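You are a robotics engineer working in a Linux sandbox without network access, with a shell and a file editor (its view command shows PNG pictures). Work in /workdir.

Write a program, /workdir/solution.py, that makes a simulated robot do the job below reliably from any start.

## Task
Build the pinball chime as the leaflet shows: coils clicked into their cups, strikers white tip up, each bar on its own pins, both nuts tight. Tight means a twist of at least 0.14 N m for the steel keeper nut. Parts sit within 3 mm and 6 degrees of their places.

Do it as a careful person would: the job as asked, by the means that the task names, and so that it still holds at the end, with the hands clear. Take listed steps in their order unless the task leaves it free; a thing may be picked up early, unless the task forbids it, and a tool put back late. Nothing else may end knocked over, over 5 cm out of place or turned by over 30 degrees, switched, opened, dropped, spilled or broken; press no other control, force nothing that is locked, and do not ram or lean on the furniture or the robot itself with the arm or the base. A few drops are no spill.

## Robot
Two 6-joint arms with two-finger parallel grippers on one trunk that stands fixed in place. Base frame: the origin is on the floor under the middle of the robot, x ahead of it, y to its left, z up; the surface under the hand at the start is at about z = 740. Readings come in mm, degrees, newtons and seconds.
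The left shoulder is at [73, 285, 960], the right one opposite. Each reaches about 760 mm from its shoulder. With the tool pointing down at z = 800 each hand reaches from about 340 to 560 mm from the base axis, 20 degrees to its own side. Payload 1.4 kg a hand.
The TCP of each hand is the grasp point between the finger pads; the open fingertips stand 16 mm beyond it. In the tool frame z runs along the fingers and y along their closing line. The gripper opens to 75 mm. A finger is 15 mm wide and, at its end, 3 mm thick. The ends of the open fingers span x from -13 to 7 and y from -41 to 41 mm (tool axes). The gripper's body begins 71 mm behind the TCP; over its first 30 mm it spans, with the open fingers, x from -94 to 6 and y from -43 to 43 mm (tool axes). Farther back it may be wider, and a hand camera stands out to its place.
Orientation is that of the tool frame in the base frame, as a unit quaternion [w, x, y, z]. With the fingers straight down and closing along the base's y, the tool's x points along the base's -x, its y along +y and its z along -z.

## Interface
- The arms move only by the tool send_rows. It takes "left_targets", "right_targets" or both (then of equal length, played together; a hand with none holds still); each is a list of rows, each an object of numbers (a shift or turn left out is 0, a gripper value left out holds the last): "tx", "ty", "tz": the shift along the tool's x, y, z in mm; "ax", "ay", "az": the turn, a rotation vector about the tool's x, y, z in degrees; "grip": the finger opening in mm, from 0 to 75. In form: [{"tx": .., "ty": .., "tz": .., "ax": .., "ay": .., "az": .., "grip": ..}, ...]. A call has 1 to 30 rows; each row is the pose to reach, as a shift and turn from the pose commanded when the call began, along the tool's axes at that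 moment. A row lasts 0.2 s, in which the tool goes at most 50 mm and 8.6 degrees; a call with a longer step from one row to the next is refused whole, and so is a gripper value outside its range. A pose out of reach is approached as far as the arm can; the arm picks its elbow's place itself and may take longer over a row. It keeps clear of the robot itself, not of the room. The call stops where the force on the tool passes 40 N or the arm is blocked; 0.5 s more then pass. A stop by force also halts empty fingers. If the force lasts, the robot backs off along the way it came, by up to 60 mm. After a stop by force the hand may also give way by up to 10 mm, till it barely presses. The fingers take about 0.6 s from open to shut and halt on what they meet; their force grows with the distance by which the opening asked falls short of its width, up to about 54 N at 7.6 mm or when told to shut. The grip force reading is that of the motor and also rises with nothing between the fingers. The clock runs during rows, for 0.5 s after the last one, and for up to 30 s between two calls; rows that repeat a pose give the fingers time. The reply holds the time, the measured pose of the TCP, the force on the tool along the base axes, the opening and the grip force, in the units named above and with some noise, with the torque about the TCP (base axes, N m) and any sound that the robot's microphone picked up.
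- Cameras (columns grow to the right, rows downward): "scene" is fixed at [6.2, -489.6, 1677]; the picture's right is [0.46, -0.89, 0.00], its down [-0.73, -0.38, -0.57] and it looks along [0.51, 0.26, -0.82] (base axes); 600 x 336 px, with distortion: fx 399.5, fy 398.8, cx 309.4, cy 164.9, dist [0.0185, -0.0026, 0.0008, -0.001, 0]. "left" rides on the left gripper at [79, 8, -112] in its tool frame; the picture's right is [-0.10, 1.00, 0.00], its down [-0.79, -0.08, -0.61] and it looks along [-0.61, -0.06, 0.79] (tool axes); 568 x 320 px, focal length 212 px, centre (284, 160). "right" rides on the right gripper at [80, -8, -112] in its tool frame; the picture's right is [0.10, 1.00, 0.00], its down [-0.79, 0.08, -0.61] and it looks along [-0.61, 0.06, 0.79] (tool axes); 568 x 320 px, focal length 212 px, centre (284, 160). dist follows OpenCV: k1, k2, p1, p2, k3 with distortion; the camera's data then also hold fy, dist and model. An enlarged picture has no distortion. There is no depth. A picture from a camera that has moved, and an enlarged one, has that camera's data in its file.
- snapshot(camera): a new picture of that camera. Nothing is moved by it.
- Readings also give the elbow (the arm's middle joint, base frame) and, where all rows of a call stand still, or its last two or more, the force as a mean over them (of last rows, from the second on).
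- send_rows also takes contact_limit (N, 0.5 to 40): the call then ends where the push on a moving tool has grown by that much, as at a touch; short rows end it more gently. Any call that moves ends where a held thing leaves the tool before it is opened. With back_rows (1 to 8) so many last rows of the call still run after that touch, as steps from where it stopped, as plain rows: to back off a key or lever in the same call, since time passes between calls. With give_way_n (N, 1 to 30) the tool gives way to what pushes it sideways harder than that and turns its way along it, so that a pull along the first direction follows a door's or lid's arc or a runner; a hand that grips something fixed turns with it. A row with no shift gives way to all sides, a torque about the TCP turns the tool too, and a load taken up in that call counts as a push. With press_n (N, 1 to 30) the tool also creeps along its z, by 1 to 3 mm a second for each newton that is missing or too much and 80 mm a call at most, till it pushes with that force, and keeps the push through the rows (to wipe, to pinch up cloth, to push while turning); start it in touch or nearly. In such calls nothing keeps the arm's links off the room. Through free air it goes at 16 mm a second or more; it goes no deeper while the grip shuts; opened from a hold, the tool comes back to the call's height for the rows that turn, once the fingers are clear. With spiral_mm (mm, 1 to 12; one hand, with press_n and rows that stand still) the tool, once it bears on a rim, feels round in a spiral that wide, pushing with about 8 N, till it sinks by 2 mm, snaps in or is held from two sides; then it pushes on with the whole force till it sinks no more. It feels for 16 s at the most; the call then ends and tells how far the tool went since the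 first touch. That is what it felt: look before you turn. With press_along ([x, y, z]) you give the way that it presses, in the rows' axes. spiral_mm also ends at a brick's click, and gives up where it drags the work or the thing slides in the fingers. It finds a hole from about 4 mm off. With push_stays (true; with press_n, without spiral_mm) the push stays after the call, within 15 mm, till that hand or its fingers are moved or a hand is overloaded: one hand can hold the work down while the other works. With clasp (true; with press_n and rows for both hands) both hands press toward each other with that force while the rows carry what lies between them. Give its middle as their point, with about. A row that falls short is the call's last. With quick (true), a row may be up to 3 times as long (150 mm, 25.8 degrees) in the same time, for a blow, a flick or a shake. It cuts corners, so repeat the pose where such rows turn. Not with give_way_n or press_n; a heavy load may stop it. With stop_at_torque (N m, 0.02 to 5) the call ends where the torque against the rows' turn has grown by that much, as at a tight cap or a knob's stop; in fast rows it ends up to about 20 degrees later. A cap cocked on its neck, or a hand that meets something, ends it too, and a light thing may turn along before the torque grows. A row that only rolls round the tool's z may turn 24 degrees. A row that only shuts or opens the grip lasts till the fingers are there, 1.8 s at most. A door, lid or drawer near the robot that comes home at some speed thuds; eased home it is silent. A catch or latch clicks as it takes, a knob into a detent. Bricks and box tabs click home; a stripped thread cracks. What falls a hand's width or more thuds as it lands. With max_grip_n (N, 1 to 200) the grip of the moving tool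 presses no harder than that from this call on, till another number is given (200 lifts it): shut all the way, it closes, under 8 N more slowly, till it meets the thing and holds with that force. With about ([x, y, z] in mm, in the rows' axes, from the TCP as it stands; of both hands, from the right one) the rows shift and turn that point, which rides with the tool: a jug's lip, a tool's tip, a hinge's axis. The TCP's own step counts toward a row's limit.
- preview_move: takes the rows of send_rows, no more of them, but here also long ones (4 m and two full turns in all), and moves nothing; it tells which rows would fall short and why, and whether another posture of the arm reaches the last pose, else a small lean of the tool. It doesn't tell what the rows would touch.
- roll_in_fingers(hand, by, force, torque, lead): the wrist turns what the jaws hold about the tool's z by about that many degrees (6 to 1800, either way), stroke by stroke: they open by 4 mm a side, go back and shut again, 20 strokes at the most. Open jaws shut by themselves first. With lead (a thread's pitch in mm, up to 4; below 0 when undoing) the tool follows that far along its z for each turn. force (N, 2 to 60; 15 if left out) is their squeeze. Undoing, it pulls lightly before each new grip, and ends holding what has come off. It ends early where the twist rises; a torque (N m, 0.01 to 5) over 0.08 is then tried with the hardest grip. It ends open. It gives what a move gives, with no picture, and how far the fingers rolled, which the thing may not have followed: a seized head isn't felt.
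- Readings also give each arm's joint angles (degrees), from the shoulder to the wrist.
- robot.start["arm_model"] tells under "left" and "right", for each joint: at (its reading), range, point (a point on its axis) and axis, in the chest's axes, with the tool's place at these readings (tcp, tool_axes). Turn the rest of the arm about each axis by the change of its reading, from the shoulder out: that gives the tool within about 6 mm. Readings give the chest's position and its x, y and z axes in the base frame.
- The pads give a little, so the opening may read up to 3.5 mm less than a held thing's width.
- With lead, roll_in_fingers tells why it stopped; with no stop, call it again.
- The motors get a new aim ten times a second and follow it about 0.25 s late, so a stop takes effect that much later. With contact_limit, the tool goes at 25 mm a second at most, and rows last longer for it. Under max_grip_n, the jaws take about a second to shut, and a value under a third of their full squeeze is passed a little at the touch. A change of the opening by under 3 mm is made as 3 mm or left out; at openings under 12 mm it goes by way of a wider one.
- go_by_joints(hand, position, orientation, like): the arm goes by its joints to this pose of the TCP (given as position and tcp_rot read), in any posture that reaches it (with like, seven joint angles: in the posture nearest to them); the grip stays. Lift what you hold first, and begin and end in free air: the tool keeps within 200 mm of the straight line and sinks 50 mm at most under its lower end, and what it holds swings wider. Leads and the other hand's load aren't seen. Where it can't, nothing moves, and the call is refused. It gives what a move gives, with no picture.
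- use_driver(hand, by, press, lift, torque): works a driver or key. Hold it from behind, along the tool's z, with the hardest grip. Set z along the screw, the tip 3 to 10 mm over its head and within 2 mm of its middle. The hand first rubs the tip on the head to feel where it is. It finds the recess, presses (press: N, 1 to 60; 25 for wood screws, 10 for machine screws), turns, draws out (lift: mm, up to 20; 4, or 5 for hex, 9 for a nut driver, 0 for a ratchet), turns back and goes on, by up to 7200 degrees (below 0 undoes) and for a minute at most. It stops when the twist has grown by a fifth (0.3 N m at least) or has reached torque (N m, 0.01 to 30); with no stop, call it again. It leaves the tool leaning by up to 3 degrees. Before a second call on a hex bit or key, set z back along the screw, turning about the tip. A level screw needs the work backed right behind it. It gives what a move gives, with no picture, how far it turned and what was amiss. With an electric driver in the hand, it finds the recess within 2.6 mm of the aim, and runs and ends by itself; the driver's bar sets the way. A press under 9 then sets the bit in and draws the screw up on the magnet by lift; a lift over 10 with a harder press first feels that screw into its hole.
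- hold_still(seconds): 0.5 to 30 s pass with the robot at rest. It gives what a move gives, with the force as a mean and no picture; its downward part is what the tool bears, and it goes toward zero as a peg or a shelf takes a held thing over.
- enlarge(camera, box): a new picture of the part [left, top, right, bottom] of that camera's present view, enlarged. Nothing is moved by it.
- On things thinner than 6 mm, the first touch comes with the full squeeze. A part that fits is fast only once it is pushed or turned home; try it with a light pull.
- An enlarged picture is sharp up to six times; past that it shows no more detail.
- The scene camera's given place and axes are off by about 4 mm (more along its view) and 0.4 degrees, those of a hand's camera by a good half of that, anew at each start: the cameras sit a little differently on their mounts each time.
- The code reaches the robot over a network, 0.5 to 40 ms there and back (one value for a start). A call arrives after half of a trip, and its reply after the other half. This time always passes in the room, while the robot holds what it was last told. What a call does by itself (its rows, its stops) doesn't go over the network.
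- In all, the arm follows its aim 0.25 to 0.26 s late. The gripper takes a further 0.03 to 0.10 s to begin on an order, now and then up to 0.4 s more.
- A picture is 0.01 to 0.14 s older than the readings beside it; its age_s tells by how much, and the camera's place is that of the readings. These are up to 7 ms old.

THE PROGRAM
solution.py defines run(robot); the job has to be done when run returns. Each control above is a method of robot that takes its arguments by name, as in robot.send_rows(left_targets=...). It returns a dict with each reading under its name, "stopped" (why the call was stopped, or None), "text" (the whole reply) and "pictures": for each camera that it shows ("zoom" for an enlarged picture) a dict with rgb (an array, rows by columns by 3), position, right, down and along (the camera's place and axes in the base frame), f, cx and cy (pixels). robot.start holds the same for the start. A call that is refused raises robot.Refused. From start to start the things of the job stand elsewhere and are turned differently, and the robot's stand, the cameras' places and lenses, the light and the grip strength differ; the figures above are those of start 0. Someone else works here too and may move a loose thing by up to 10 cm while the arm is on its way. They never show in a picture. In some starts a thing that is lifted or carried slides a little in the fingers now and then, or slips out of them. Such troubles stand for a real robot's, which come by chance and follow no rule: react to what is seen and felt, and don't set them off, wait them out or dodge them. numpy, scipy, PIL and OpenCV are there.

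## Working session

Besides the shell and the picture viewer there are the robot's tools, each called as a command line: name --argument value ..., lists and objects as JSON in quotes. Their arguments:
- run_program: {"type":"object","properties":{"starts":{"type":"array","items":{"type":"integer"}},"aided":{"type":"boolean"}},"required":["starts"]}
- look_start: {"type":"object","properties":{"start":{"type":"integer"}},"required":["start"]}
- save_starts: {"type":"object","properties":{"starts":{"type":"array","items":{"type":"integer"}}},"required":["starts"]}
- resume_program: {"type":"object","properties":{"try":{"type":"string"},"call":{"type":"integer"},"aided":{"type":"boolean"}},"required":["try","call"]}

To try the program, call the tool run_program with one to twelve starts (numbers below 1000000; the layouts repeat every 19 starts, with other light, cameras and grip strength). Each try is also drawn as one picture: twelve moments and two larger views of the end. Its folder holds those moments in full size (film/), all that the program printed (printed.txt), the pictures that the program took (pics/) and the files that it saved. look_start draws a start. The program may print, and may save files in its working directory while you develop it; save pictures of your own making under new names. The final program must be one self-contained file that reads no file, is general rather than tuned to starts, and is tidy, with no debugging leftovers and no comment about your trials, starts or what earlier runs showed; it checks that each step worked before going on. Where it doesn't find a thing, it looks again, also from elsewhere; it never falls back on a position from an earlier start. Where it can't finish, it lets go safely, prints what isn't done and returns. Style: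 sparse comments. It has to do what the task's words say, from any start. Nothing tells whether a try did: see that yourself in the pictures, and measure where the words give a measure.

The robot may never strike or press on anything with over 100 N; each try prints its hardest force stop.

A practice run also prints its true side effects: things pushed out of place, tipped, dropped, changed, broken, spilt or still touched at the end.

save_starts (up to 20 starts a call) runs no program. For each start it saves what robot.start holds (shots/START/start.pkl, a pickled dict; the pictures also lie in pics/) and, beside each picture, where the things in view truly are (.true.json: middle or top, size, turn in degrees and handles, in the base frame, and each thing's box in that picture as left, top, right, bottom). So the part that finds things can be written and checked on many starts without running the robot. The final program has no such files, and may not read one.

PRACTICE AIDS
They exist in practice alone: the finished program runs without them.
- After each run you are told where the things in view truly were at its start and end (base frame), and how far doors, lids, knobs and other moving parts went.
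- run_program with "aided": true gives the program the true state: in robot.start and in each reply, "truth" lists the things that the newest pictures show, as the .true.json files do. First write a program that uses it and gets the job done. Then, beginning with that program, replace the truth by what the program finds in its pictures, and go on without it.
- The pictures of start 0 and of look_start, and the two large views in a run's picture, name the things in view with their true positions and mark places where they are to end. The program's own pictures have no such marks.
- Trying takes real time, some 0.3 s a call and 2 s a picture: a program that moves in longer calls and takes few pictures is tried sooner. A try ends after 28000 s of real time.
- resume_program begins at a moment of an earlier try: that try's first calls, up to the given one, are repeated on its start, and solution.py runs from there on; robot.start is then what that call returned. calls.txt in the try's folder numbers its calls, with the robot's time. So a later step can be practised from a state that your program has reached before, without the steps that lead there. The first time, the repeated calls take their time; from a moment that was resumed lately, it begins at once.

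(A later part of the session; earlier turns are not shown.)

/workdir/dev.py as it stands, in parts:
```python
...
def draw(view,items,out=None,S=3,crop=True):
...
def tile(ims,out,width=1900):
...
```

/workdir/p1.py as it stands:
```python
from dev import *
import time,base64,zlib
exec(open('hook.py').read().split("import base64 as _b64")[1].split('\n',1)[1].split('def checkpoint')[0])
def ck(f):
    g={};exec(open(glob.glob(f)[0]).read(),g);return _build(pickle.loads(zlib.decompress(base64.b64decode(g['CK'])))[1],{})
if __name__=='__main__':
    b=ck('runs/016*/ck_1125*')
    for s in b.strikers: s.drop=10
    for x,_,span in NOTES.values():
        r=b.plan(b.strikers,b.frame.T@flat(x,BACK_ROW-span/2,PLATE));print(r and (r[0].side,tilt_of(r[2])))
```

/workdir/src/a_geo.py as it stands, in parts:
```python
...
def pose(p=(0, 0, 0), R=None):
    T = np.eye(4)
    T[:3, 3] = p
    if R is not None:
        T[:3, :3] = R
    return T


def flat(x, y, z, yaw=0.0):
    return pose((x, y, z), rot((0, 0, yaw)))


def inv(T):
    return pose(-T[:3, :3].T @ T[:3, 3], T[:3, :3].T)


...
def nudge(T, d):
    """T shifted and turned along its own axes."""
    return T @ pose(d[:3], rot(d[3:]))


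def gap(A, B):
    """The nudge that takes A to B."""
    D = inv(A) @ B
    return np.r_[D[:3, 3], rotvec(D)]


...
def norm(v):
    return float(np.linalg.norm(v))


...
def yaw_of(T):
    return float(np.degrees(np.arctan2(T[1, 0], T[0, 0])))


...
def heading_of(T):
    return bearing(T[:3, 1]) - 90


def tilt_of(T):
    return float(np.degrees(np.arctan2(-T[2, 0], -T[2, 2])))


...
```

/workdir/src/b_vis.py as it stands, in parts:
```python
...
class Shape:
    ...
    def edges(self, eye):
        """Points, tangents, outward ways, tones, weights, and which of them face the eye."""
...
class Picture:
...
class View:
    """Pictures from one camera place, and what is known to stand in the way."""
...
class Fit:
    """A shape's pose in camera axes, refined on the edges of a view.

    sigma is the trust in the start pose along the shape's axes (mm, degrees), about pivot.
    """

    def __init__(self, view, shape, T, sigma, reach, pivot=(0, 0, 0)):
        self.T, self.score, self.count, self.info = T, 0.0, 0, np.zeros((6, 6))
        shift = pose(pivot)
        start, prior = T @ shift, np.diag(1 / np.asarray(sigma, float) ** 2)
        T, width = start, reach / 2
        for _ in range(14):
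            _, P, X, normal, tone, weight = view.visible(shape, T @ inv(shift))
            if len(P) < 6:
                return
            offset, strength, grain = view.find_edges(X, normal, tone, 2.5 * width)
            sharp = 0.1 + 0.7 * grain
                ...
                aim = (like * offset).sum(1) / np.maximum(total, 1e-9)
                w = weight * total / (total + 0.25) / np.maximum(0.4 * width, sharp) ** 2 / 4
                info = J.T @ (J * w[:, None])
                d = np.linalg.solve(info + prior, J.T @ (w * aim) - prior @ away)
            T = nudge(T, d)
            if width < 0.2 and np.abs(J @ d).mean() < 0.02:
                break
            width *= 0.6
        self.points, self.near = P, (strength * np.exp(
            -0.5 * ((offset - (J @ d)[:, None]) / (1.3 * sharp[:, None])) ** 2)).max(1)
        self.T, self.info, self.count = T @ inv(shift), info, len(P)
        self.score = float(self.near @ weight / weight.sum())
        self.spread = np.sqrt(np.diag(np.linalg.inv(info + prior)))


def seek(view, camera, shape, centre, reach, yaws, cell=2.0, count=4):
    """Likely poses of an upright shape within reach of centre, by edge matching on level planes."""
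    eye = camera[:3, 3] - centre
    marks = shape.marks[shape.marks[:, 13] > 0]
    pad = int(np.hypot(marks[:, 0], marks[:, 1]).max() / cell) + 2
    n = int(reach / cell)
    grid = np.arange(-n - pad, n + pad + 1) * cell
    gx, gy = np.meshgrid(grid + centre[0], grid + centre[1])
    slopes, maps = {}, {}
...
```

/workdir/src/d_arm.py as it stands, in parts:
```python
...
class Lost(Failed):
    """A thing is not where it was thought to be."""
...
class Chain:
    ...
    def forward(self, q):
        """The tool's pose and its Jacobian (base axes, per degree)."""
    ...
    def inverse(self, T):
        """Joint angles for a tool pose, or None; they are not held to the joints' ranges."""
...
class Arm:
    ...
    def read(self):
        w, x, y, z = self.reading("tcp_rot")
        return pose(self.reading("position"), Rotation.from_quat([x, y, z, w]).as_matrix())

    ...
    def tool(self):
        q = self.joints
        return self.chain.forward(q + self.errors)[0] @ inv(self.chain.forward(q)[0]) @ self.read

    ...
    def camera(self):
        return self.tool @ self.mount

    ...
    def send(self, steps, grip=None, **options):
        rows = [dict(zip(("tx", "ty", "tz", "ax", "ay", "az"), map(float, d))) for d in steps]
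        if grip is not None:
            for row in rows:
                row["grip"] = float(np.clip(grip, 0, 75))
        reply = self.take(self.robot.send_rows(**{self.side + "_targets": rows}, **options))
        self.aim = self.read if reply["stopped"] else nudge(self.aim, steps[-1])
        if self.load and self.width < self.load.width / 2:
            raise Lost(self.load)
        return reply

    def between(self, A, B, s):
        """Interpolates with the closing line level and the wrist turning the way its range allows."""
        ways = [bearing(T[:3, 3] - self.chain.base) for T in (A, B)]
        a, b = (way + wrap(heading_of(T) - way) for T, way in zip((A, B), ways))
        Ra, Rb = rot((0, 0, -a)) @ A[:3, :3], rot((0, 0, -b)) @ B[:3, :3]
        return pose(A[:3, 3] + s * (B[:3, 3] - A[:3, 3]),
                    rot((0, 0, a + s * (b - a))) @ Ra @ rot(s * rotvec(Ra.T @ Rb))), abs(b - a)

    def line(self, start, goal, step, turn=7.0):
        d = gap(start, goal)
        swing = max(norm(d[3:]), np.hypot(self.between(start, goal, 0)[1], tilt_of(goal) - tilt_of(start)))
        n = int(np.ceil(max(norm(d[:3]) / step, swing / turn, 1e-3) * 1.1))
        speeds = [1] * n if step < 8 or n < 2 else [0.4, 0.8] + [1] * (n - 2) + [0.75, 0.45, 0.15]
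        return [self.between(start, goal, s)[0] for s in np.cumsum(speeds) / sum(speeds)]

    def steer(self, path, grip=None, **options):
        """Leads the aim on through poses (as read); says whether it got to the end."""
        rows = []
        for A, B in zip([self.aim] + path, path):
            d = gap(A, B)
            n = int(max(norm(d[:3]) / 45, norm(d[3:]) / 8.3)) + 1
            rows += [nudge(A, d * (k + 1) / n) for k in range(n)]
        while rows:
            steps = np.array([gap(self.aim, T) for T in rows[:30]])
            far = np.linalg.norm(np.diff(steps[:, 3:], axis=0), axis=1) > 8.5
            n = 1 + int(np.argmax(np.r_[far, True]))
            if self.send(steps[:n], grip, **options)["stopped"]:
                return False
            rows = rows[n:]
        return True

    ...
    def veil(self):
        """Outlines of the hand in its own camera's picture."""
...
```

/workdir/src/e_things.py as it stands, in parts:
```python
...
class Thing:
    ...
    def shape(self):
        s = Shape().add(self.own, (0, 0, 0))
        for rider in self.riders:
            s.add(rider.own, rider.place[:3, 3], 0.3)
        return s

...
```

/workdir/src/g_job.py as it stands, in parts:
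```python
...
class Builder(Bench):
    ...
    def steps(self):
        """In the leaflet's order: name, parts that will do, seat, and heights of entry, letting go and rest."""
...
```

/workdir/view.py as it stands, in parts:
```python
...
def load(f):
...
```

```bash
cd /workdir; for s in 39 40 43 48; do echo == $s; grep "CHECKPOINT\|discover\|MISSED\|stopped\|blocked" runs/026_start$s/log.txt | cut -c1-220; done; for s in 39 40 48; do echo == $s; grep "sees .*bar\|sees keeper" runs/026_start$s/log.txt | head -5| cut -c1-200; done
```

```text
== 39
  #15 discover ['frame'] [0.82, 0.26, 0.34, 0.2, 0.49, 0.18]
  #48 discover ['parts block'] [0.78, 0.45, 0.78, 0.78, 0.3, 0.78]
  #57 discover ['keeper strip'] [0.71, 0.44, 0.46, 0.46, 0.71, 0.71]
  #65 discover ['long bar', 'medium bar', 'short bar'] [0.65, 0.26, 0.34, 0.79, 0.79, 0.47, 0.49, 0.59, 0.51, 0.44, 0.79, 0.15, 0.78, 0.37, 0.51, 0.46, 0.28, 0.0]
  #73 discover ['medium bar'] [0.76, 0.29, 0.32, 0.44, 0.46, 0.15]
CHECKPOINT 73 survey t 54.9 real 48 {'send_rows': 15, 'enlarge': 12, 'snapshot': 4}
CHECKPOINT 119 coil t 109.6 real 89 {'send_rows': 38, 'enlarge': 18, 'snapshot': 6}
CHECKPOINT 162 coil t 161.2 real 124 {'send_rows': 60, 'enlarge': 22, 'snapshot': 9}
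CHECKPOINT 214 coil t 217.8 real 164 {'send_rows': 85, 'enlarge': 29, 'snapshot': 12}
CHECKPOINT 260 striker t 268.6 real 204 {'send_rows': 108, 'enlarge': 38, 'snapshot': 12}
CHECKPOINT 298 striker t 312.0 real 233 {'send_rows': 125, 'enlarge': 42, 'snapshot': 15}
CHECKPOINT 336 striker t 353.7 real 260 {'send_rows': 142, 'enlarge': 49, 'snapshot': 15}
  #360 MISSED long bar [(0.51, 105), (0.5, 104), (0.51, 105), (0.5, 115), (0.47, 94), (0.25, 113), (0.12, 76), (0.19, 71)]
== 40
  #15 discover ['frame'] [0.85, 0.29, 0.36, 0.49, 0.25, 0.24]
  #48 discover ['parts block'] [0.84, 0.84, 0.28, 0.84, 0.28, 0.84]
  #57 discover ['keeper strip'] [0.78, 0.48, 0.48, 0.5, 0.78, 0.5]
  #65 discover ['long bar', 'medium bar', 'short bar'] [0.65, 0.51, 0.21, 0.18, 0.49, 0.6, 0.81, 0.46, 0.5, 0.44, 0.39, 0.29, 0.84, 0.0, 0.45, 0.46, 0.3, 0.19]
  #73 discover ['long bar'] [0.63, 0.63, 0.35, 0.33, 0.38, 0.27]
CHECKPOINT 73 survey t 55.0 real 50 {'send_rows': 15, 'enlarge': 12, 'snapshot': 4}
CHECKPOINT 112 coil t 108.4 real 92 {'send_rows': 38, 'enlarge': 18, 'snapshot': 5}
CHECKPOINT 158 coil t 166.2 real 129 {'send_rows': 61, 'enlarge': 24, 'snapshot': 8}
CHECKPOINT 201 coil t 216.6 real 163 {'send_rows': 84, 'enlarge': 29, 'snapshot': 10}
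CHECKPOINT 249 striker t 276.1 real 208 {'send_rows': 109, 'enlarge': 38, 'snapshot': 10}
CHECKPOINT 305 striker t 337.8 real 248 {'send_rows': 132, 'enlarge': 44, 'snapshot': 14}
CHECKPOINT 339 striker t 376.7 real 274 {'send_rows': 149, 'enlarge': 50, 'snapshot': 14}
== 43
  #15 discover ['frame'] [0.8, 0.23, 0.44, 0.31, 0.48, 0.24]
  #48 discover ['parts block'] [0.76, 0.45, 0.76, 0.76, 0.77, 0.54]
  #57 discover ['keeper strip'] [0.8, 0.49, 0.5, 0.49, 0.48, 0.8]
  #65 discover ['long bar', 'medium bar', 'short bar'] [0.72, 0.23, 0.25, 0.49, 0.23, 0.51, 0.27, 0.47, 0.0, 0.82, 0.58, 0.0, 0.85, 0.36, 0.28, 0.24, 0.0, 0.34]
CHECKPOINT 65 survey t 52.0 real 47 {'send_rows': 14, 'enlarge': 11, 'snapshot': 4}
CHECKPOINT 116 coil t 123.7 real 107 {'send_rows': 45, 'enlarge': 21, 'snapshot': 4}
CHECKPOINT 159 coil t 179.2 real 141 {'send_rows': 66, 'enlarge': 27, 'snapshot': 6}
CHECKPOINT 214 coil t 248.0 real 198 {'send_rows': 98, 'enlarge': 34, 'snapshot': 10}
CHECKPOINT 258 striker t 305.7 real 234 {'send_rows': 118, 'enlarge': 42, 'snapshot': 10}
CHECKPOINT 315 striker t 369.5 real 275 {'send_rows': 143, 'enlarge': 51, 'snapshot': 11}
CHECKPOINT 399 striker t 443.0 real 322 {'send_rows': 162, 'enlarge': 64, 'snapshot': 11, 'hold_still': 11}
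CHECKPOINT 462 bar t 498.0 real 357 {'send_rows': 182, 'enlarge': 74, 'snapshot': 13, 'hold_still': 11}
CHECKPOINT 505 bar t 538.0 real 381 {'send_rows': 197, 'enlarge': 80, 'snapshot': 15, 'hold_still': 11}
CHECKPOINT 557 bar t 585.5 real 410 {'send_rows': 216, 'enlarge': 87, 'snapshot': 17, 'hold_still': 11}
CHECKPOINT 605 strip t 633.0 real 443 {'send_rows': 236, 'enlarge': 94, 'snapshot': 18, 'hold_still': 12}
  #609 MISSED nut [(0.0, 0), (0.0, 0), (0.0, 0), (0.0, 0), (0.0, 0), (0.0, 0), (0.0, 0), (0.0, 0)]
== 48
  #15 discover ['frame'] [0.86, 0.34, 0.26, 0.86, 0.44, 0.27]
  #70 discover ['parts block'] [0.8, 0.39, 0.32, 0.25, 0.17, 0.3]
  #79 discover ['keeper strip'] [0.79, 0.61, 0.71, 0.62, 0.6, 0.6]
  #87 discover ['long bar', 'medium bar', 'short bar'] [0.52, 0.74, 0.72, 0.73, 0.72, 0.51, 0.78, 0.0, 0.73, 0.24, 0.71, 0.29, 0.0, 0.28, 0.43, 0.25, 0.17, 0.21]
  #95 discover ['short bar'] [0.69, 0.58, 0.85, 0.36, 0.28, 0.59]
CHECKPOINT 95 survey t 68.3 real 57 {'send_rows': 15, 'enlarge': 13, 'snapshot': 5, 'hold_still': 3}
CHECKPOINT 134 coil t 115.0 real 90 {'send_rows': 38, 'enlarge': 18, 'snapshot': 7, 'hold_still': 4}
CHECKPOINT 176 coil t 163.0 real 122 {'send_rows': 58, 'enlarge': 24, 'snapshot': 8, 'hold_still': 4}
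CHECKPOINT 221 coil t 213.4 real 158 {'send_rows': 83, 'enlarge': 30, 'snapshot': 10, 'hold_still': 4}
CHECKPOINT 258 striker t 254.3 real 185 {'send_rows': 100, 'enlarge': 36, 'snapshot': 10, 'hold_still': 4}
CHECKPOINT 411 striker t 369.9 real 257 {'send_rows': 123, 'enlarge': 55, 'snapshot': 10, 'hold_still': 29}
CHECKPOINT 448 striker t 411.6 real 286 {'send_rows': 142, 'enlarge': 62, 'snapshot': 10, 'hold_still': 29}
  #459 MISSED long bar [(0.29, 73), (0.35, 70), (0.39, 84), (0.35, 69), (0.39, 55), (0.43, 58), (0.25, 104), (0.31, 108)]
== 39
  #57 l sees keeper strip 0.71 n=218 d=None at [308.96 202.43 753.55   0.02   0.12 100.92]
  #65 l sees long bar 0.79 n=88 d=None at [467.19 415.97 754.69   0.17  -0.09  82.45]
  #65 l sees short bar 0.78 n=125 d=None at [451.05 351.79 755.1    0.27   0.18  82.54]
  #341 l sees long bar 0.59 n=122 d=[-1.56 16.79  3.71  0.06  0.01 -0.13] at [451.   415.96 757.71   0.21  -0.01  82.32]
  #344 l sees long bar 0.57 n=131 d=[-0.58  0.13 -2.14 -0.03  0.13  0.07] at [451.05 415.35 755.25   0.09   0.1   82.39]
== 40
  #57 l sees keeper strip 0.78 n=218 d=None at [327.84 237.05 753.67   0.06  -0.01 101.08]
  #65 l sees medium bar 0.81 n=137 d=None at [378.92 436.29 756.19   0.12   0.32 131.88]
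  #65 l sees short bar 0.84 n=145 d=None at [422.69 387.37 754.35  -0.11   0.48 131.85]
== 48
  #79 l sees keeper strip 0.79 n=212 d=None at [270.5  173.34 753.57   0.1   -0.02 101.88]
  #87 l sees long bar 0.74 n=109 d=None at [273.24 156.96 750.63  -0.09   0.1   12.32]
  #87 l sees medium bar 0.78 n=161 d=None at [453.35 422.   755.02   0.36  -0.09  85.15]
  #453 l sees long bar 0.58 n=77 d=[-1.12 -0.    1.29 -0.04  0.01  0.35] at [272.38 156.62 752.11  -0.13   0.11  12.63]
  #456 l sees long bar 0.56 n=56 d=[ -3.32  17.84   1.54   0.4   -0.1  -10.29] at [265.29 173.27 753.67   0.25   0.03   2.33]
```

```bash
cd /workdir && ls runs/026_start39/pics | sed -n '55,85p' | tr '\n' ' '; tail -12 runs/026_start43/log.txt | cut -c1-220; python3 - <<'E'
from dev import *
ims=[]
for s,n in ((39,65),(40,65),(48,87),(43,609)):
    f=sorted(glob.glob(f'runs/026_start{s}/pics/*.png'))
    f=[x for x in f if int(os.path.basename(x).split('_')[0])<=n and 'zoom' not in x and 'scene' not in x][-1];print(f)
    ims.append(cv2.resize(cv2.imread(f)[...,::-1],None,fx=1.4,fy=1.4))
tile(ims,'tmp/v.png',1620)
E
```

```text
038_right.json 038_right.png 040_zoom.json 040_zoom.png 041_right.json 041_right.png 044_zoom.json 044_zoom.png 045_right.json 045_right.png 047_zoom.json 047_zoom.png 048_zoom.json 048_zoom.png 049_zoom.json 049_zoom.png 050_zoom.json 050_zoom.png 051_zoom.json 051_zoom.png 052_zoom.json 052_zoom.png 053_right.json 053_right.png 057_zoom.json 057_zoom.png 058_zoom.json 058_zoom.png 059_zoom.json 059_zoom.png 060_zoom.json   File "solution.py", line 1562, in run
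    part=b.fit(*step)
  File "solution.py", line 1378, in fit
    self.pick(arm, part, hold)
    ~~~~~~~~~^^^^^^^^^^^^^^^^^
  File "solution.py", line 1168, in pick
    self.reach(arm, part, spin @ hold)
    ~~~~~~~~~~^^^^^^^^^^^^^^^^^^^^^^^^
  File "solution.py", line 1154, in reach
    raise Lost(part)
<run_path>.Lost: the nut was lost from sight

runs/026_start39/pics/063_left.png
runs/026_start40/pics/063_left.png
runs/026_start48/pics/078_right.png
runs/026_start43/pics/608_left.png
```

View /workdir/tmp/v.png

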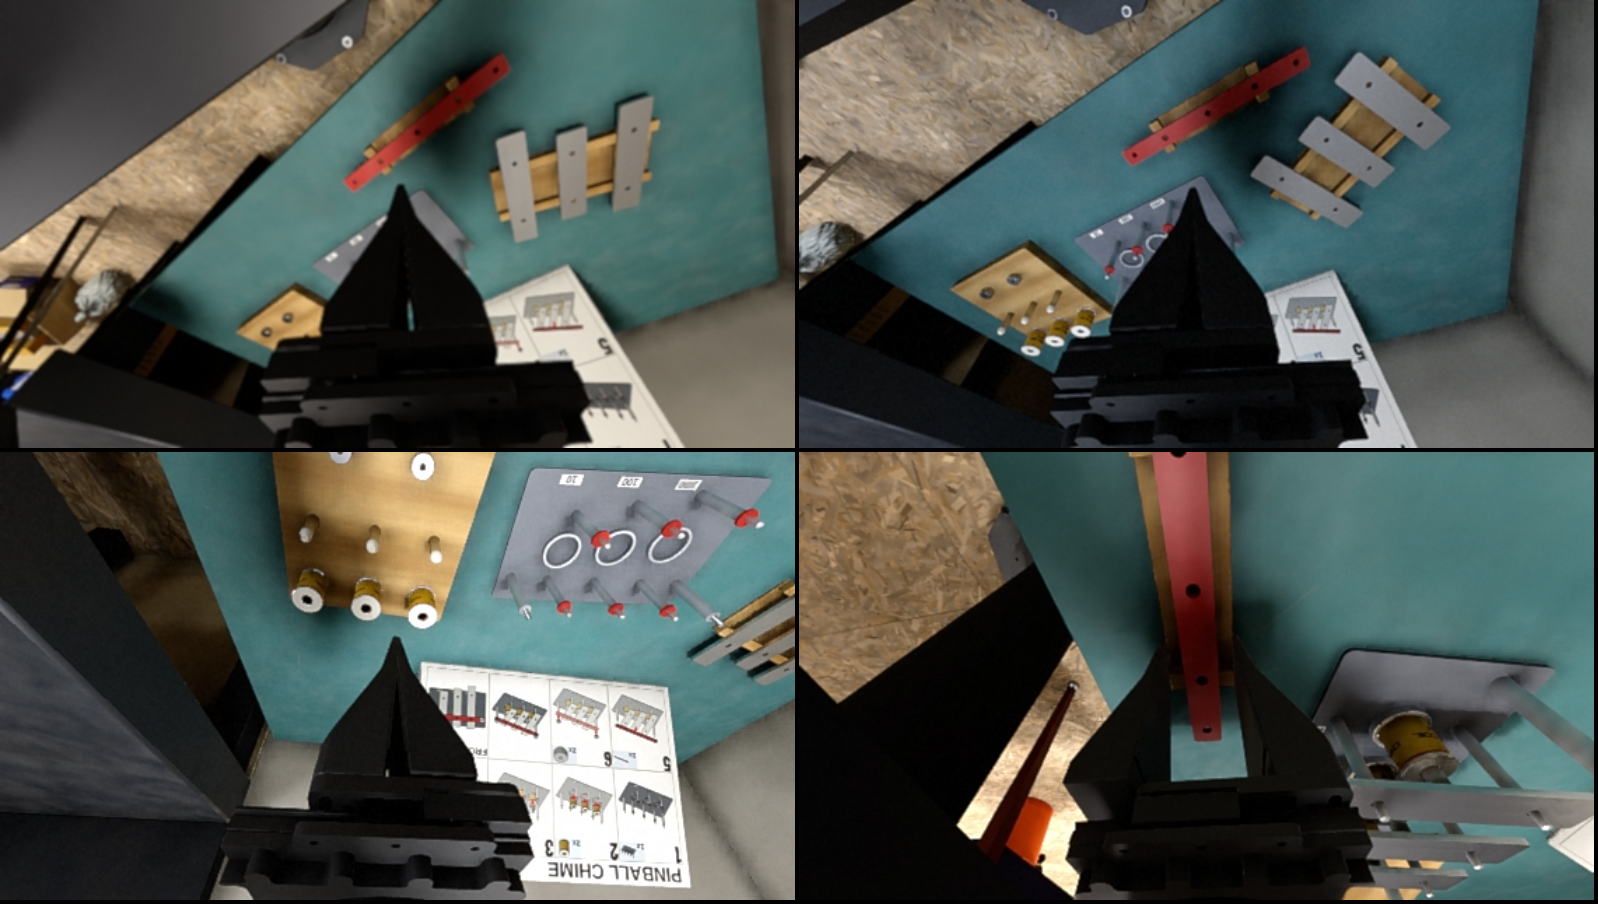

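```bash
cd /workdir && cat runs/026_start39/pics/063_left.json | head -c 600; echo; tail -30 runs/026_start43/log.txt | head -18 | cut -c1-220; cat > q2.py <<'E'
from p1 import *
import json
def pic(f):
    d=json.load(open(f[:-4]+'.json'));d=d.get('camera',d) if isinstance(d.get('camera'),dict) else d
    d['rgb']=cv2.imread(f)[...,::-1];return Picture(d)
def round_view(run,last,arm):
    fs=sorted(glob.glob(f'runs/{run}/pics/*.png'));i=[k for k,f in enumerate(fs) if os.path.basename(f).startswith('%03d_'%last)][0]
    return [pic(f) for f in fs[i-6:i+1]]
if __name__=='__main__':
    b=ck('runs/026_start39/ck_0073*');arm=b.arms[0]
    ps=round_view('026_start39',63,arm);print([p.f for p in ps])
    v=View(ps,arm.veil());print(arm.width, ps[-1].pose[:3,3],arm.camera[:3,3])
    print(sorted(os.listdir('runs/026_start39/pics'))[60:130:2])
E
python3 q2.py
```

```text
{"position": [181.5, 249.2, 1098.6], "right": [0.4769, 0.879, 0.0043], "down": [0.7205, -0.3937, 0.5709], "along": [0.5035, -0.2691, -0.821], "f": 212.5, "cx": 284.0, "cy": 160.0, "age_s": 0.027}
  #590 OFFSET [-0.26  0.26 15.59  0.24 -0.25 -0.03] F [-1.4   0.6   0.4  -0.01 -0.02  0.05]
  #594 l sees frame 0.73 n=504 d=[-0.48  0.09 -0.29 -0.03 -0.05  0.09] at [486.88  90.21 739.83   0.04  -0.18 -93.89]
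  #594 load keeper strip True 0.83 n=96 d=[-0.06 -0.02  0.01  0.02 -0.02  0.02] y=[27.44 -0.29 10.48]
  #594 OFFSET [-0.58 -0.48 14.09  0.23 -0.33  0.07] F [ 0.8  -0.2   0.6   0.01  0.02  0.02]
   #598 wait
  #600 l sees frame 0.72 n=513 d=[-0.25  0.02 -0.18 -0.1  -0.13  0.15] at [486.83  90.36 739.76  -0.12  -0.18 -93.77]
  #600 load keeper strip True 0.88 n=84 d=[ 0.02 -0.01 -0.28  0.03 -0.11  0.04] y=[27.42 -0.3  10.76]
  #600 OFFSET [ 0.02  0.86  3.6   0.15 -0.56  0.13] F [ 1.3   0.2  -0.6  -0.02 -0.03 -0.04]
  #602 TRUTH red keeper strip [526.  77. 815.] 85.0 0
  #605 l sees frame 0.72 n=654 d=[ 0.36 -0.22  0.35  0.12  0.17 -0.39] at [486.53  90.14 740.06   0.09  -0.12 -94.12]
  #605 l sees keeper strip 0.89 n=59 d=[ 0.6   0.47 -1.07  0.    0.14  0.16] at [525.83  87.93 811.79  -0.22   0.02  86.05]
  #605 RESULT keeper strip [ 0.6   0.47 -1.07  0.    0.14  0.16]
CHECKPOINT 605 strip t 633.0 real 443 {'send_rows': 236, 'enlarge': 94, 'snapshot': 18, 'hold_still': 12}
#605 PLAN nut ('left', array([ 477.16, -131.25,  760.81]), 'tilt', 32, array([-6.36,  0.  , 19.68])) 3.8 s
   #606 t=639.2 send_rows l 30r [246.8  63.4  -6.   36.2 -15.3 117.5  60. ]  p=[520.0, 27.7, 860.4] F=[1.1, -1.2, -1.8] M=[-0.09, -0.18, 0.04] w=60.0 gf=0.1  ['left hand out of reach, approached as far as the arm can: ro
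  #609 l sees parts block 0.96 n=68 d=[-2.34 -1.36 -6.42 -0.48  0.23 -0.48] at [ 547.29 -148.89  733.62   -0.35    0.5   -77.69]
  #609 MISSED nut [(0.0, 0), (0.0, 0), (0.0, 0), (0.0, 0), (0.0, 0), (0.0, 0), (0.0, 0), (0.0, 0)]
Traceback (most recent call last):
[557.3, 557.3, 557.3, 557.3, 557.3, 557.3, 212.5]
0.0 [ 181.5  249.2 1098.6] [ 188.99  304.77 1089.82]
['044_zoom.json', '045_right.json', '047_zoom.json', '048_zoom.json', '049_zoom.json', '050_zoom.json', '051_zoom.json', '052_zoom.json', '053_right.json', '057_zoom.json', '058_zoom.json', '059_zoom.json', '060_zoom.json', '061_zoom.json', '062_zoom.json', '063_left.json', '066_zoom.json', '067_zoom.json', '068_zoom.json', '069_zoom.json', '070_zoom.json', '071_zoom.json', '072_left.json', '074_zoom.json', '075_zoom.json', '076_zoom.json', '077_zoom.json', '078_zoom.json', '079_zoom.json', '080_left.json', '085_zoom.json', '086_right.json', '088_zoom.json', '089_right.json', '092_zoom.json']
```

```bash
cd /workdir && grep -h "out of reach\|short\b.*row\|as far as" runs/026_start*/log.txt | cut -c1-700; cat > q3.py <<'E'
from q2 import *
b=ck('runs/026_start43/ck_0605*');arm=b.arms[0];print(arm.joints,heading_of(arm.tool),tilt_of(arm.tool),arm.tool[:3,3])
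b=ck('runs/026_start39/ck_0073*');arm=b.arms[0]
ps=round_view('026_start39',63,arm)
q=arm.chain.inverse(ps[-1].pose@inv(inv(arm.read)@arm.lens.pose) ) 
T=ps[-1].pose@inv(arm.mount);q=arm.chain.inverse(T);cam=arm.chain.forward(q+arm.errors)[0]@arm.mount
v=View(ps,arm.veil());items=[]
for name,(x,y) in dict(long=(440,287),short=(451,351),medium=(460,416)).items():
    t=b.bars[name]
    for f in seek(v,cam,t.own,np.array([x,y,754.]),200,np.arange(0,180,4),3.0,6):
        fit=Fit(v,t.own,inv(cam)@f,(12,12,2,.5,.5,6),12);print(name,f[:2,3],yaw_of(f),(cam@fit.T)[:3,3],round(fit.score,2),fit.count)
    fit=Fit(v,t.own,inv(cam)@flat(x,y,754,82.5),(12,12,2,.5,.5,6),12);print(' true',(cam@fit.T)[:3,3],round(fit.score,2),fit.count);items.append((t.own,fit.T))
draw(v,items,'tmp/v.png',4)
E
python3 q3.py
```

```text
   #606 t=639.2 send_rows l 30r [246.8  63.4  -6.   36.2 -15.3 117.5  60. ]  p=[520.0, 27.7, 860.4] F=[1.1, -1.2, -1.8] M=[-0.09, -0.18, 0.04] w=60.0 gf=0.1  ['left hand out of reach, approached as far as the arm can: row 8 (row 8: joint 4 at its end (1 is at the shoulder); short by 12.0 mm and 6.0 degrees)']
[ 18.3  56.   49.7  73.3  91.  107.4] 86.18689311139906 0.1699388865054512 [526.94 115.34 856.18]
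long [449. 287.] 84.0 [445.94 285.86 756.67] 0.76 172
long [461. 419.] 84.0 [459.4  417.38 756.31] 0.48 172
long [293. 233.] 12.0 [298.22 233.09 748.2 ] 0.3 167
long [308. 191.] 16.0 [310.39 188.22 749.75] 0.22 167
long [311. 173.] 12.0 [308.94 174.   750.53] 0.35 172
long [473. 416.] 80.0 [467.54 416.02 756.65] 0.49 172
 true [445.91 285.86 756.72] 0.76 172
short [457. 354.] 80.0 [455.69 351.29 756.31] 0.75 145
short [406. 375.] 0.0 [405.1  374.99 752.22] 0.27 145
short [475. 405.] 100.0 [477.21 403.04 754.22] 0.26 145
short [295. 240.] 24.000000000000004 [296.36 237.88 751.69] 0.33 140
short [301. 258.] 32.0 [298.65 254.2  755.62] 0.24 140
short [301. 222.] 4.0 [301.52 224.55 754.26] 0.31 140
 true [455.6  351.26 756.42] 0.75 145
medium [469. 419.] 80.0 [464.41 416.4  756.73] 0.83 161
medium [454. 353.] 84.0 [458.67 351.2  755.75] 0.39 161
medium [301. 218.] 8.0 [303.2  219.39 752.03] 0.3 156
medium [295. 245.] 20.0 [294.62 244.22 754.05] 0.32 156
medium [442. 287.] 84.0 [438.23 286.79 757.3 ] 0.47 161
medium [292. 230.] 12.0 [298.28 226.6  755.42] 0.33 156
 true [464.29 416.33 756.86] 0.83 161
```

View /workdir/tmp/v.png

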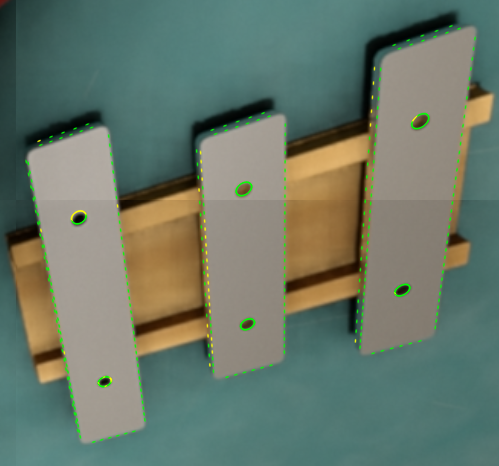

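```bash
cd /workdir && python3 - <<'E'
from dev import *
ims=[]
for s,n in ((39,72),(39,80),(40,72),(48,100)):
    f=sorted(glob.glob(f'runs/026_start{s}/pics/*.png'))
    f=[x for x in f if int(os.path.basename(x).split('_')[0])<=n and 'zoom' not in x and 'scene' not in x][-1];print(f)
    ims.append(cv2.resize(cv2.imread(f)[...,::-1],None,fx=1.1,fy=1.1))
tile(ims,'tmp/v.png',1300)
E
```

```text
runs/026_start39/pics/072_left.png
runs/026_start39/pics/080_left.png
runs/026_start40/pics/071_left.png
runs/026_start48/pics/096_left.png
```

View /workdir/tmp/v.png

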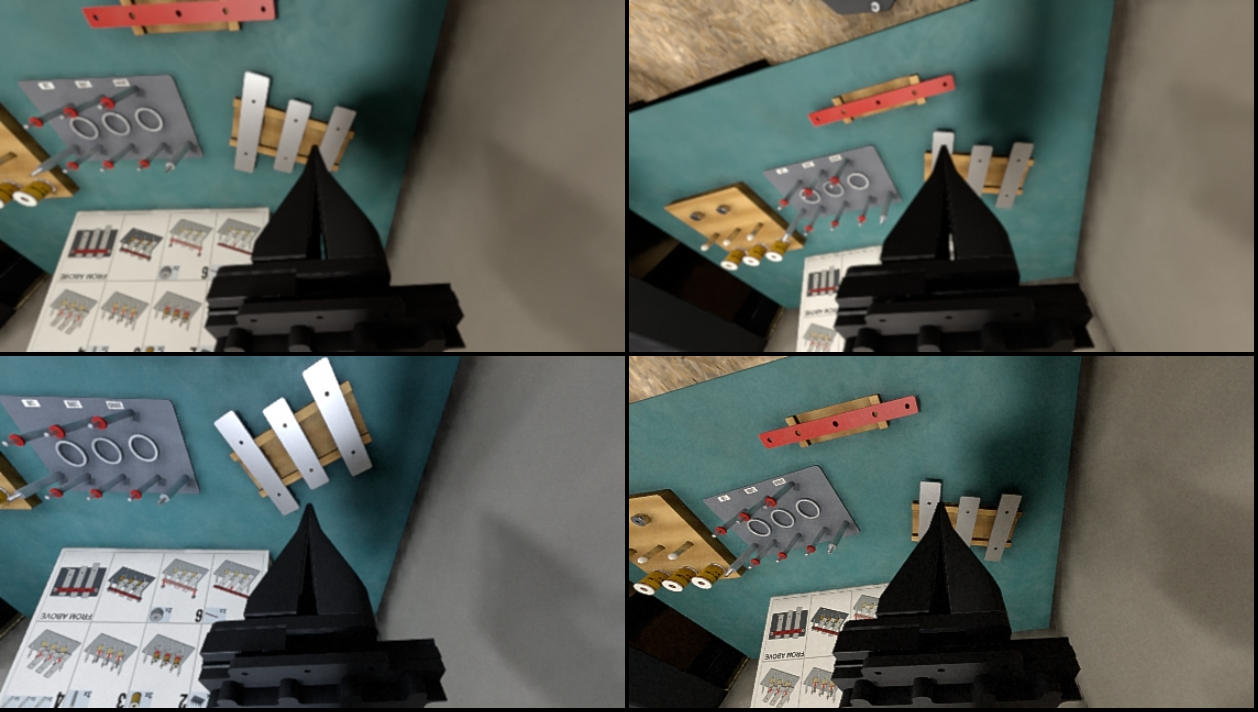

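```bash
cd /workdir && python3 - <<'E'
p='src/d_arm.py';s=open(p).read()
a=s.index("    def between(self");b=s.index("    def steer(self")
s=s[:a]+'''    def line(self, start, goal, step, turn=7.0):
        """A straight way for the TCP, on which the hand turns as it would if each joint turned evenly."""
        a, b, d = self.chain.inverse(start), self.chain.inverse(goal), gap(start, goal)

        def at(s):
            T = nudge(start, s * d)
            if a is not None and b is not None and s < 0.999:
                T[:3, :3] = self.chain.forward(a + s * (b - a))[0][:3, :3]
            return T

        swing = sum(norm(gap(at(s), at(s + 0.25))[3:]) for s in (0, 0.25, 0.5, 0.75))
        n = int(np.ceil(max(norm(d[:3]) / step, swing / turn, 1e-3) * 1.1))
        speeds = [1] * n if step < 8 or n < 2 else [0.4, 0.8] + [1] * (n - 2) + [0.75, 0.45, 0.15]
        return [at(s) for s in np.cumsum(speeds) / sum(speeds)]

'''+s[b:]
s=s.replace('''        self.aim = self.read if reply["stopped"] else nudge(self.aim, steps[-1])
''','''        done = not reply["stopped"] and "out of reach" not in reply["text"]
        self.aim = nudge(self.aim, steps[-1]) if done else self.read
''').replace('''            raise Lost(self.load)
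        return reply
''','''            raise Lost(self.load)
        return done
''').replace('''if self.send(steps[:n], grip, **options)["stopped"]:''','''if not self.send(steps[:n], grip, **options):''')
open(p,'w').write(s)
E
cat > q4.py <<'E'
from q2 import *
for s in (39,40,43,48):
    run=f'026_start{s}';f=glob.glob(f'runs/{run}/ck_*survey*')[0];b=ck(f)
    fs=sorted(glob.glob(f'runs/{run}/pics/*.png'))
    ends=[k for k in range(6,len(fs)) if all('zoom' in x for x in fs[k-6:k]) and 'left' in fs[k] and len({json.load(open(x[:-4]+'.json'))['f'] for x in fs[k-6:k]})==1]
    arm=b.arms[0]
    for k in ends:
        ps=[pic(x) for x in fs[k-6:k+1]];T=ps[-1].pose@inv(arm.mount);q=arm.chain.inverse(T);cam=arm.chain.forward(q+arm.errors)[0]@arm.mount
        v=View(ps,arm.veil());print(s,fs[k][-12:])
        for t in [*b.bars.values(),b.strip]:
            out=[];t0=time.time()
            for f in seek(v,cam,t.own,np.array([400,330,754.]),260,np.arange(0,180,4),3.0,6):
                fit=Fit(v,t.own,inv(cam)@f,(12,12,2,.5,.5,6),12)
                P,_,out_,_,_,shown=t.own.edges(inv(fit.T)[:3,3])
                out.append((round(fit.score,2),round(fit.count/shown.sum(),2),*(cam@fit.T)[:2,3].round().astype(int).tolist()))
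            print('   ',t.name[:6],sorted(set(out))[::-1][:3],round(time.time()-t0,1))
E
python3 q4.py | sed 's/np.float64//g'
```

```text
39 063_left.png
    long b [(0.76, (1.0), 446, 286), (0.49, (1.0), 467, 416), (0.37, (1.0), 297, 231)] 0.5
    medium [(0.82, (1.0), 464, 416), (0.47, (1.0), 438, 287), (0.39, (1.0), 459, 351)] 0.4
    short  [(0.75, (1.0), 456, 351), (0.33, (1.0), 296, 238), (0.31, (1.0), 302, 225)] 0.5
    keeper [(0.72, (1.0), 309, 206), (0.5, (1.0), 318, 163), (0.47, (1.0), 320, 150)] 0.5
39 072_left.png
    long b [(0.78, (0.52), 466, 419), (0.64, (1.0), 441, 289), (0.45, (1.0), 409, 105)] 0.4
    medium [(0.76, (0.55), 459, 419), (0.58, (1.0), 456, 353), (0.49, (1.0), 449, 289)] 0.4
    short  [(0.77, (1.0), 450, 354), (0.58, (0.59), 449, 421), (0.3, (1.0), 498, 125)] 0.4
    keeper [(0.69, (1.0), 305, 208), (0.42, (1.0), 295, 252), (0.4, (1.0), 313, 164)] 0.5
39 080_left.png
    long b [(0.5, (0.97), 464, 417), (0.39, (1.0), 303, 179), (0.38, (1.0), 293, 235)] 0.5
    medium [(0.71, (1.0), 460, 418), (0.42, (1.0), 464, 81), (0.4, (1.0), 293, 228)] 0.5
    short  [(0.81, (0.58), 452, 353), (0.41, (1.0), 461, 87), (0.38, (1.0), 297, 208)] 0.4
    keeper [(0.71, (1.0), 305, 208), (0.5, (1.0), 314, 163), (0.47, (1.0), 296, 251)] 0.5
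40 063_left.png
    long b [(0.69, (1.0), 469, 331), (0.55, (1.0), 389, 435), (0.41, (1.0), 316, 261)] 0.5
    medium [(0.9, (1.0), 383, 430), (0.51, (1.0), 422, 377), (0.38, (1.0), 317, 257)] 0.5
    short  [(0.87, (1.0), 426, 381), (0.45, (1.0), 455, 318), (0.37, (1.0), 318, 247)] 0.4
    keeper [(0.78, (1.0), 328, 236), (0.5, (1.0), 337, 193), (0.5, (1.0), 320, 279)] 0.5
40 071_left.png
    long b [(0.65, (1.0), 468, 338), (0.6, (0.94), 376, 431), (0.51, (1.0), 388, 442)] 0.4
    medium [(0.81, (1.0), 381, 436), (0.47, (1.0), 416, 380), (0.46, (1.0), 460, 332)] 0.4
    short  [(0.84, (1.0), 424, 387), (0.52, (1.0), 373, 429), (0.37, (1.0), 489, 124)] 0.4
    keeper [(0.31, (0.46), 312, 400), (0.27, (0.49), 314, 402), (0.23, (0.59), 334, 419)] 0.5
40 080_left.png
    long b [(0.52, (1.0), 385, 435), (0.51, (1.0), 385, 435), (0.49, (1.0), 314, 265)] 0.5
    medium [(0.72, (1.0), 381, 432), (0.55, (1.0), 430, 387), (0.53, (1.0), 403, 407)] 0.5
    short  [(0.8, (1.0), 425, 383), (0.58, (1.0), 411, 413), (0.52, (1.0), 394, 399)] 0.5
    keeper [(0.77, (1.0), 326, 238), (0.77, (0.99), 326, 238), (0.5, (1.0), 335, 195)] 0.5
43 064_left.png
    long b [(0.78, (1.0), 489, 369), (0.57, (1.0), 418, 479), (0.5, (1.0), 326, 219)] 0.5
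    medium [(0.91, (1.0), 412, 474), (0.62, (1.0), 454, 425), (0.48, (1.0), 320, 267)] 0.5
    short  [(0.93, (1.0), 451, 422), (0.54, (1.0), 505, 381), (0.52, (1.0), 473, 357)] 0.4
    keeper [(0.8, (1.0), 330, 245), (0.49, (1.0), 324, 289), (0.48, (1.0), 337, 190)] 0.5
43 072_left.png
    long b [(0.72, (1.0), 493, 373), (0.52, (0.87), 428, 447), (0.26, (1.0), 461, 402)] 0.5
    medium [(0.83, (0.87), 414, 477), (0.6, (0.91), 432, 449), (0.53, (1.0), 448, 421)] 0.4
    short  [(0.85, (1.0), 454, 425), (0.45, (1.0), 440, 455), (0.36, (1.0), 484, 104)] 0.4
    keeper [(0.24, (0.37), 336, 451), (0.23, (0.41), 352, 463), (0.23, (0.37), 329, 466)] 0.5
48 088_left.png
    long b [(0.81, (1.0), 439, 288), (0.35, (0.97), 260, 199), (0.33, (1.0), 270, 161)] 0.5
    medium [(0.51, (1.0), 446, 353), (0.48, (1.0), 434, 288), (0.37, (1.0), 268, 186)] 0.4
    short  [(0.94, (1.0), 445, 354), (0.4, (1.0), 397, 341), (0.35, (1.0), 262, 183)] 0.4
    keeper [(0.79, (0.97), 271, 172), (0.72, (0.66), 283, 117), (0.64, (0.57), 293, 74)] 0.5
48 096_left.png
    long b [(0.52, (1.0), 276, 141), (0.52, (0.99), 448, 422), (0.52, (0.95), 455, 421)] 0.5
    medium [(0.78, (1.0), 453, 421), (0.45, (1.0), 274, 151), (0.45, (1.0), 265, 193)] 0.5
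    short  [(0.48, (1.0), 443, 422), (0.45, (1.0), 269, 176), (0.41, (1.0), 266, 188)] 0.5
    keeper [(0.83, (1.0), 275, 173), (0.52, (1.0), 284, 130), (0.51, (1.0), 265, 217)] 0.5
48 105_left.png
    long b [(0.86, (1.0), 440, 289), (0.61, (1.0), 458, 420), (0.41, (1.0), 259, 198)] 0.5
    medium [(0.85, (1.0), 452, 420), (0.5, (1.0), 446, 355), (0.39, (1.0), 259, 197)] 0.4
    short  [(0.87, (1.0), 446, 355), (0.49, (1.0), 445, 421), (0.38, (1.0), 394, 376)] 0.5
    keeper [(0.79, (1.0), 273, 173), (0.5, (1.0), 282, 130), (0.5, (1.0), 264, 216)] 0.5
```

```bash
cd /workdir && python3 - <<'E'
p='src/b_vis.py';s=open(p).read()
s=s.replace('''        self.T, self.score, self.count, self.info = T, 0.0, 0, np.zeros((6, 6))
''','''        self.T, self.score, self.whole, self.count, self.info = T, 0.0, 0.0, 0, np.zeros((6, 6))
''')
a=s.index("        self.points, self.near = P");b=s.index("def seek(")
s=s[:a]+'''        near = weight * (strength * np.exp(-0.5 * ((offset - (J @ d)[:, None]) / (1.3 * sharp[:, None])) ** 2)).max(1)
        self.T, self.info, self.count = T @ inv(shift), info, len(P)
        self.score = float(near.sum() / weight.sum())
        every, *_, weights, shown = shape.edges(inv(self.T)[:3, 3])
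        axis = int(np.argmax(np.ptp(every[:, :2], axis=0)))
        self.whole = min(near @ (k * P[:, axis] > 0) / max(weights @ (shown & (k * every[:, axis] > 0)), 1) for k in (-1, 1))


'''+s[b:]
s=s.replace('''    sigma is the trust in the start pose along the shape's axes (mm, degrees), about pivot.
''','''    sigma is the trust in the start pose along the shape's axes (mm, degrees), about pivot.
    score is the share of the visible edges that was found; whole, the share of all edges of the worse half.
''')
open(p,'w').write(s)
E
grep -n "spread\b\|\.near\|\.points" src/*.py hook.py | grep -v "self.points\|spread = \|/ spread"; sed -i 's/round(fit.count\/shown.sum(),2)/round(float(fit.whole),2)/; s/out.append((round(fit.score,2),\(round(float(fit.whole),2)\),/out.append((\1,round(fit.score,2),/' q4.py; python3 q4.py | sed 's/np.float64//g' | cut -c1-70
```

```text
39 063_left.png
    long b [(0.76, 0.76, 446, 286), (0.4, 0.49, 467, 416), (0.34, 0.35
    medium [(0.81, 0.82, 464, 416), (0.43, 0.47, 438, 287), (0.28, 0.3
    short  [(0.75, 0.75, 456, 351), (0.24, 0.24, 299, 254), (0.23, 0.2
    keeper [(0.71, 0.72, 309, 206), (0.37, 0.5, 318, 163), (0.3, 0.47,
39 072_left.png
    long b [(0.59, 0.64, 441, 289), (0.39, 0.45, 409, 105), (0.31, 0.3
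    medium [(0.4, 0.47, 431, 291), (0.34, 0.58, 456, 353), (0.34, 0.49
    short  [(0.69, 0.77, 450, 354), (0.22, 0.3, 498, 125), (0.22, 0.28
    keeper [(0.62, 0.69, 305, 208), (0.28, 0.37, 315, 154), (0.27, 0.4
39 080_left.png
    long b [(0.38, 0.39, 303, 179), (0.37, 0.38, 293, 235), (0.36, 0.5
    medium [(0.65, 0.71, 460, 418), (0.37, 0.4, 293, 228), (0.36, 0.42
    short  [(0.37, 0.38, 297, 208), (0.35, 0.41, 461, 87), (0.21, 0.27
    keeper [(0.67, 0.71, 305, 208), (0.35, 0.5, 314, 163), (0.32, 0.47
40 063_left.png
    long b [(0.65, 0.69, 469, 331), (0.38, 0.41, 316, 261), (0.37, 0.5
    medium [(0.85, 0.9, 383, 430), (0.35, 0.51, 422, 377), (0.35, 0.38
    short  [(0.84, 0.87, 426, 381), (0.38, 0.45, 455, 318), (0.33, 0.3
    keeper [(0.76, 0.78, 328, 236), (0.37, 0.5, 320, 279), (0.36, 0.5,
40 071_left.png
    long b [(0.64, 0.65, 468, 338), (0.38, 0.45, 433, 138), (0.36, 0.4
    medium [(0.77, 0.81, 381, 436), (0.33, 0.46, 460, 332), (0.31, 0.3
    short  [(0.82, 0.84, 424, 387), (0.37, 0.52, 373, 429), (0.32, 0.3
    keeper [(0.08, 0.14, 569, 79), (0.01, 0.27, 314, 402), (0.01, 0.23
40 080_left.png
    long b [(0.44, 0.49, 314, 265), (0.43, 0.48, 402, 406), (0.35, 0.5
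    medium [(0.69, 0.72, 381, 432), (0.47, 0.53, 403, 407), (0.41, 0.4
    short  [(0.78, 0.8, 425, 383), (0.52, 0.58, 411, 413), (0.42, 0.52
    keeper [(0.75, 0.77, 326, 238), (0.73, 0.77, 326, 238), (0.36, 0.5
43 064_left.png
    long b [(0.74, 0.78, 489, 369), (0.47, 0.5, 326, 219), (0.47, 0.5,
    medium [(0.87, 0.91, 412, 474), (0.4, 0.48, 320, 267), (0.39, 0.4,
    short  [(0.93, 0.93, 451, 422), (0.47, 0.52, 473, 357), (0.46, 0.5
    keeper [(0.78, 0.8, 330, 245), (0.35, 0.49, 324, 289), (0.35, 0.48
43 072_left.png
    long b [(0.71, 0.72, 493, 373), (0.27, 0.52, 428, 447), (0.25, 0.2
    medium [(0.56, 0.83, 414, 477), (0.41, 0.6, 432, 449), (0.35, 0.53
    short  [(0.85, 0.85, 454, 425), (0.4, 0.45, 440, 455), (0.31, 0.36
    keeper [(0.02, 0.15, 369, 482), (0.01, 0.14, 371, 480), (0.0, 0.24
48 088_left.png
    long b [(0.8, 0.81, 439, 288), (0.33, 0.33, 266, 198), (0.3, 0.35,
    medium [(0.41, 0.51, 446, 353), (0.4, 0.48, 434, 288), (0.36, 0.37
    short  [(0.93, 0.94, 445, 354), (0.33, 0.4, 397, 341), (0.29, 0.35
    keeper [(0.75, 0.79, 271, 172), (0.35, 0.6, 263, 214), (0.31, 0.62
48 096_left.png
    long b [(0.45, 0.52, 276, 141), (0.42, 0.45, 263, 202), (0.42, 0.4
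    medium [(0.74, 0.78, 453, 421), (0.41, 0.44, 261, 212), (0.39, 0.4
    short  [(0.43, 0.45, 269, 176), (0.39, 0.48, 443, 422), (0.36, 0.4
    keeper [(0.79, 0.83, 275, 173), (0.39, 0.52, 284, 130), (0.37, 0.5
48 105_left.png
    long b [(0.85, 0.86, 440, 289), (0.37, 0.61, 458, 420), (0.34, 0.4
    medium [(0.84, 0.85, 452, 420), (0.42, 0.5, 446, 355), (0.37, 0.39
    short  [(0.87, 0.87, 446, 355), (0.36, 0.49, 445, 421), (0.27, 0.3
    keeper [(0.79, 0.79, 273, 173), (0.39, 0.5, 264, 216), (0.38, 0.5,
```

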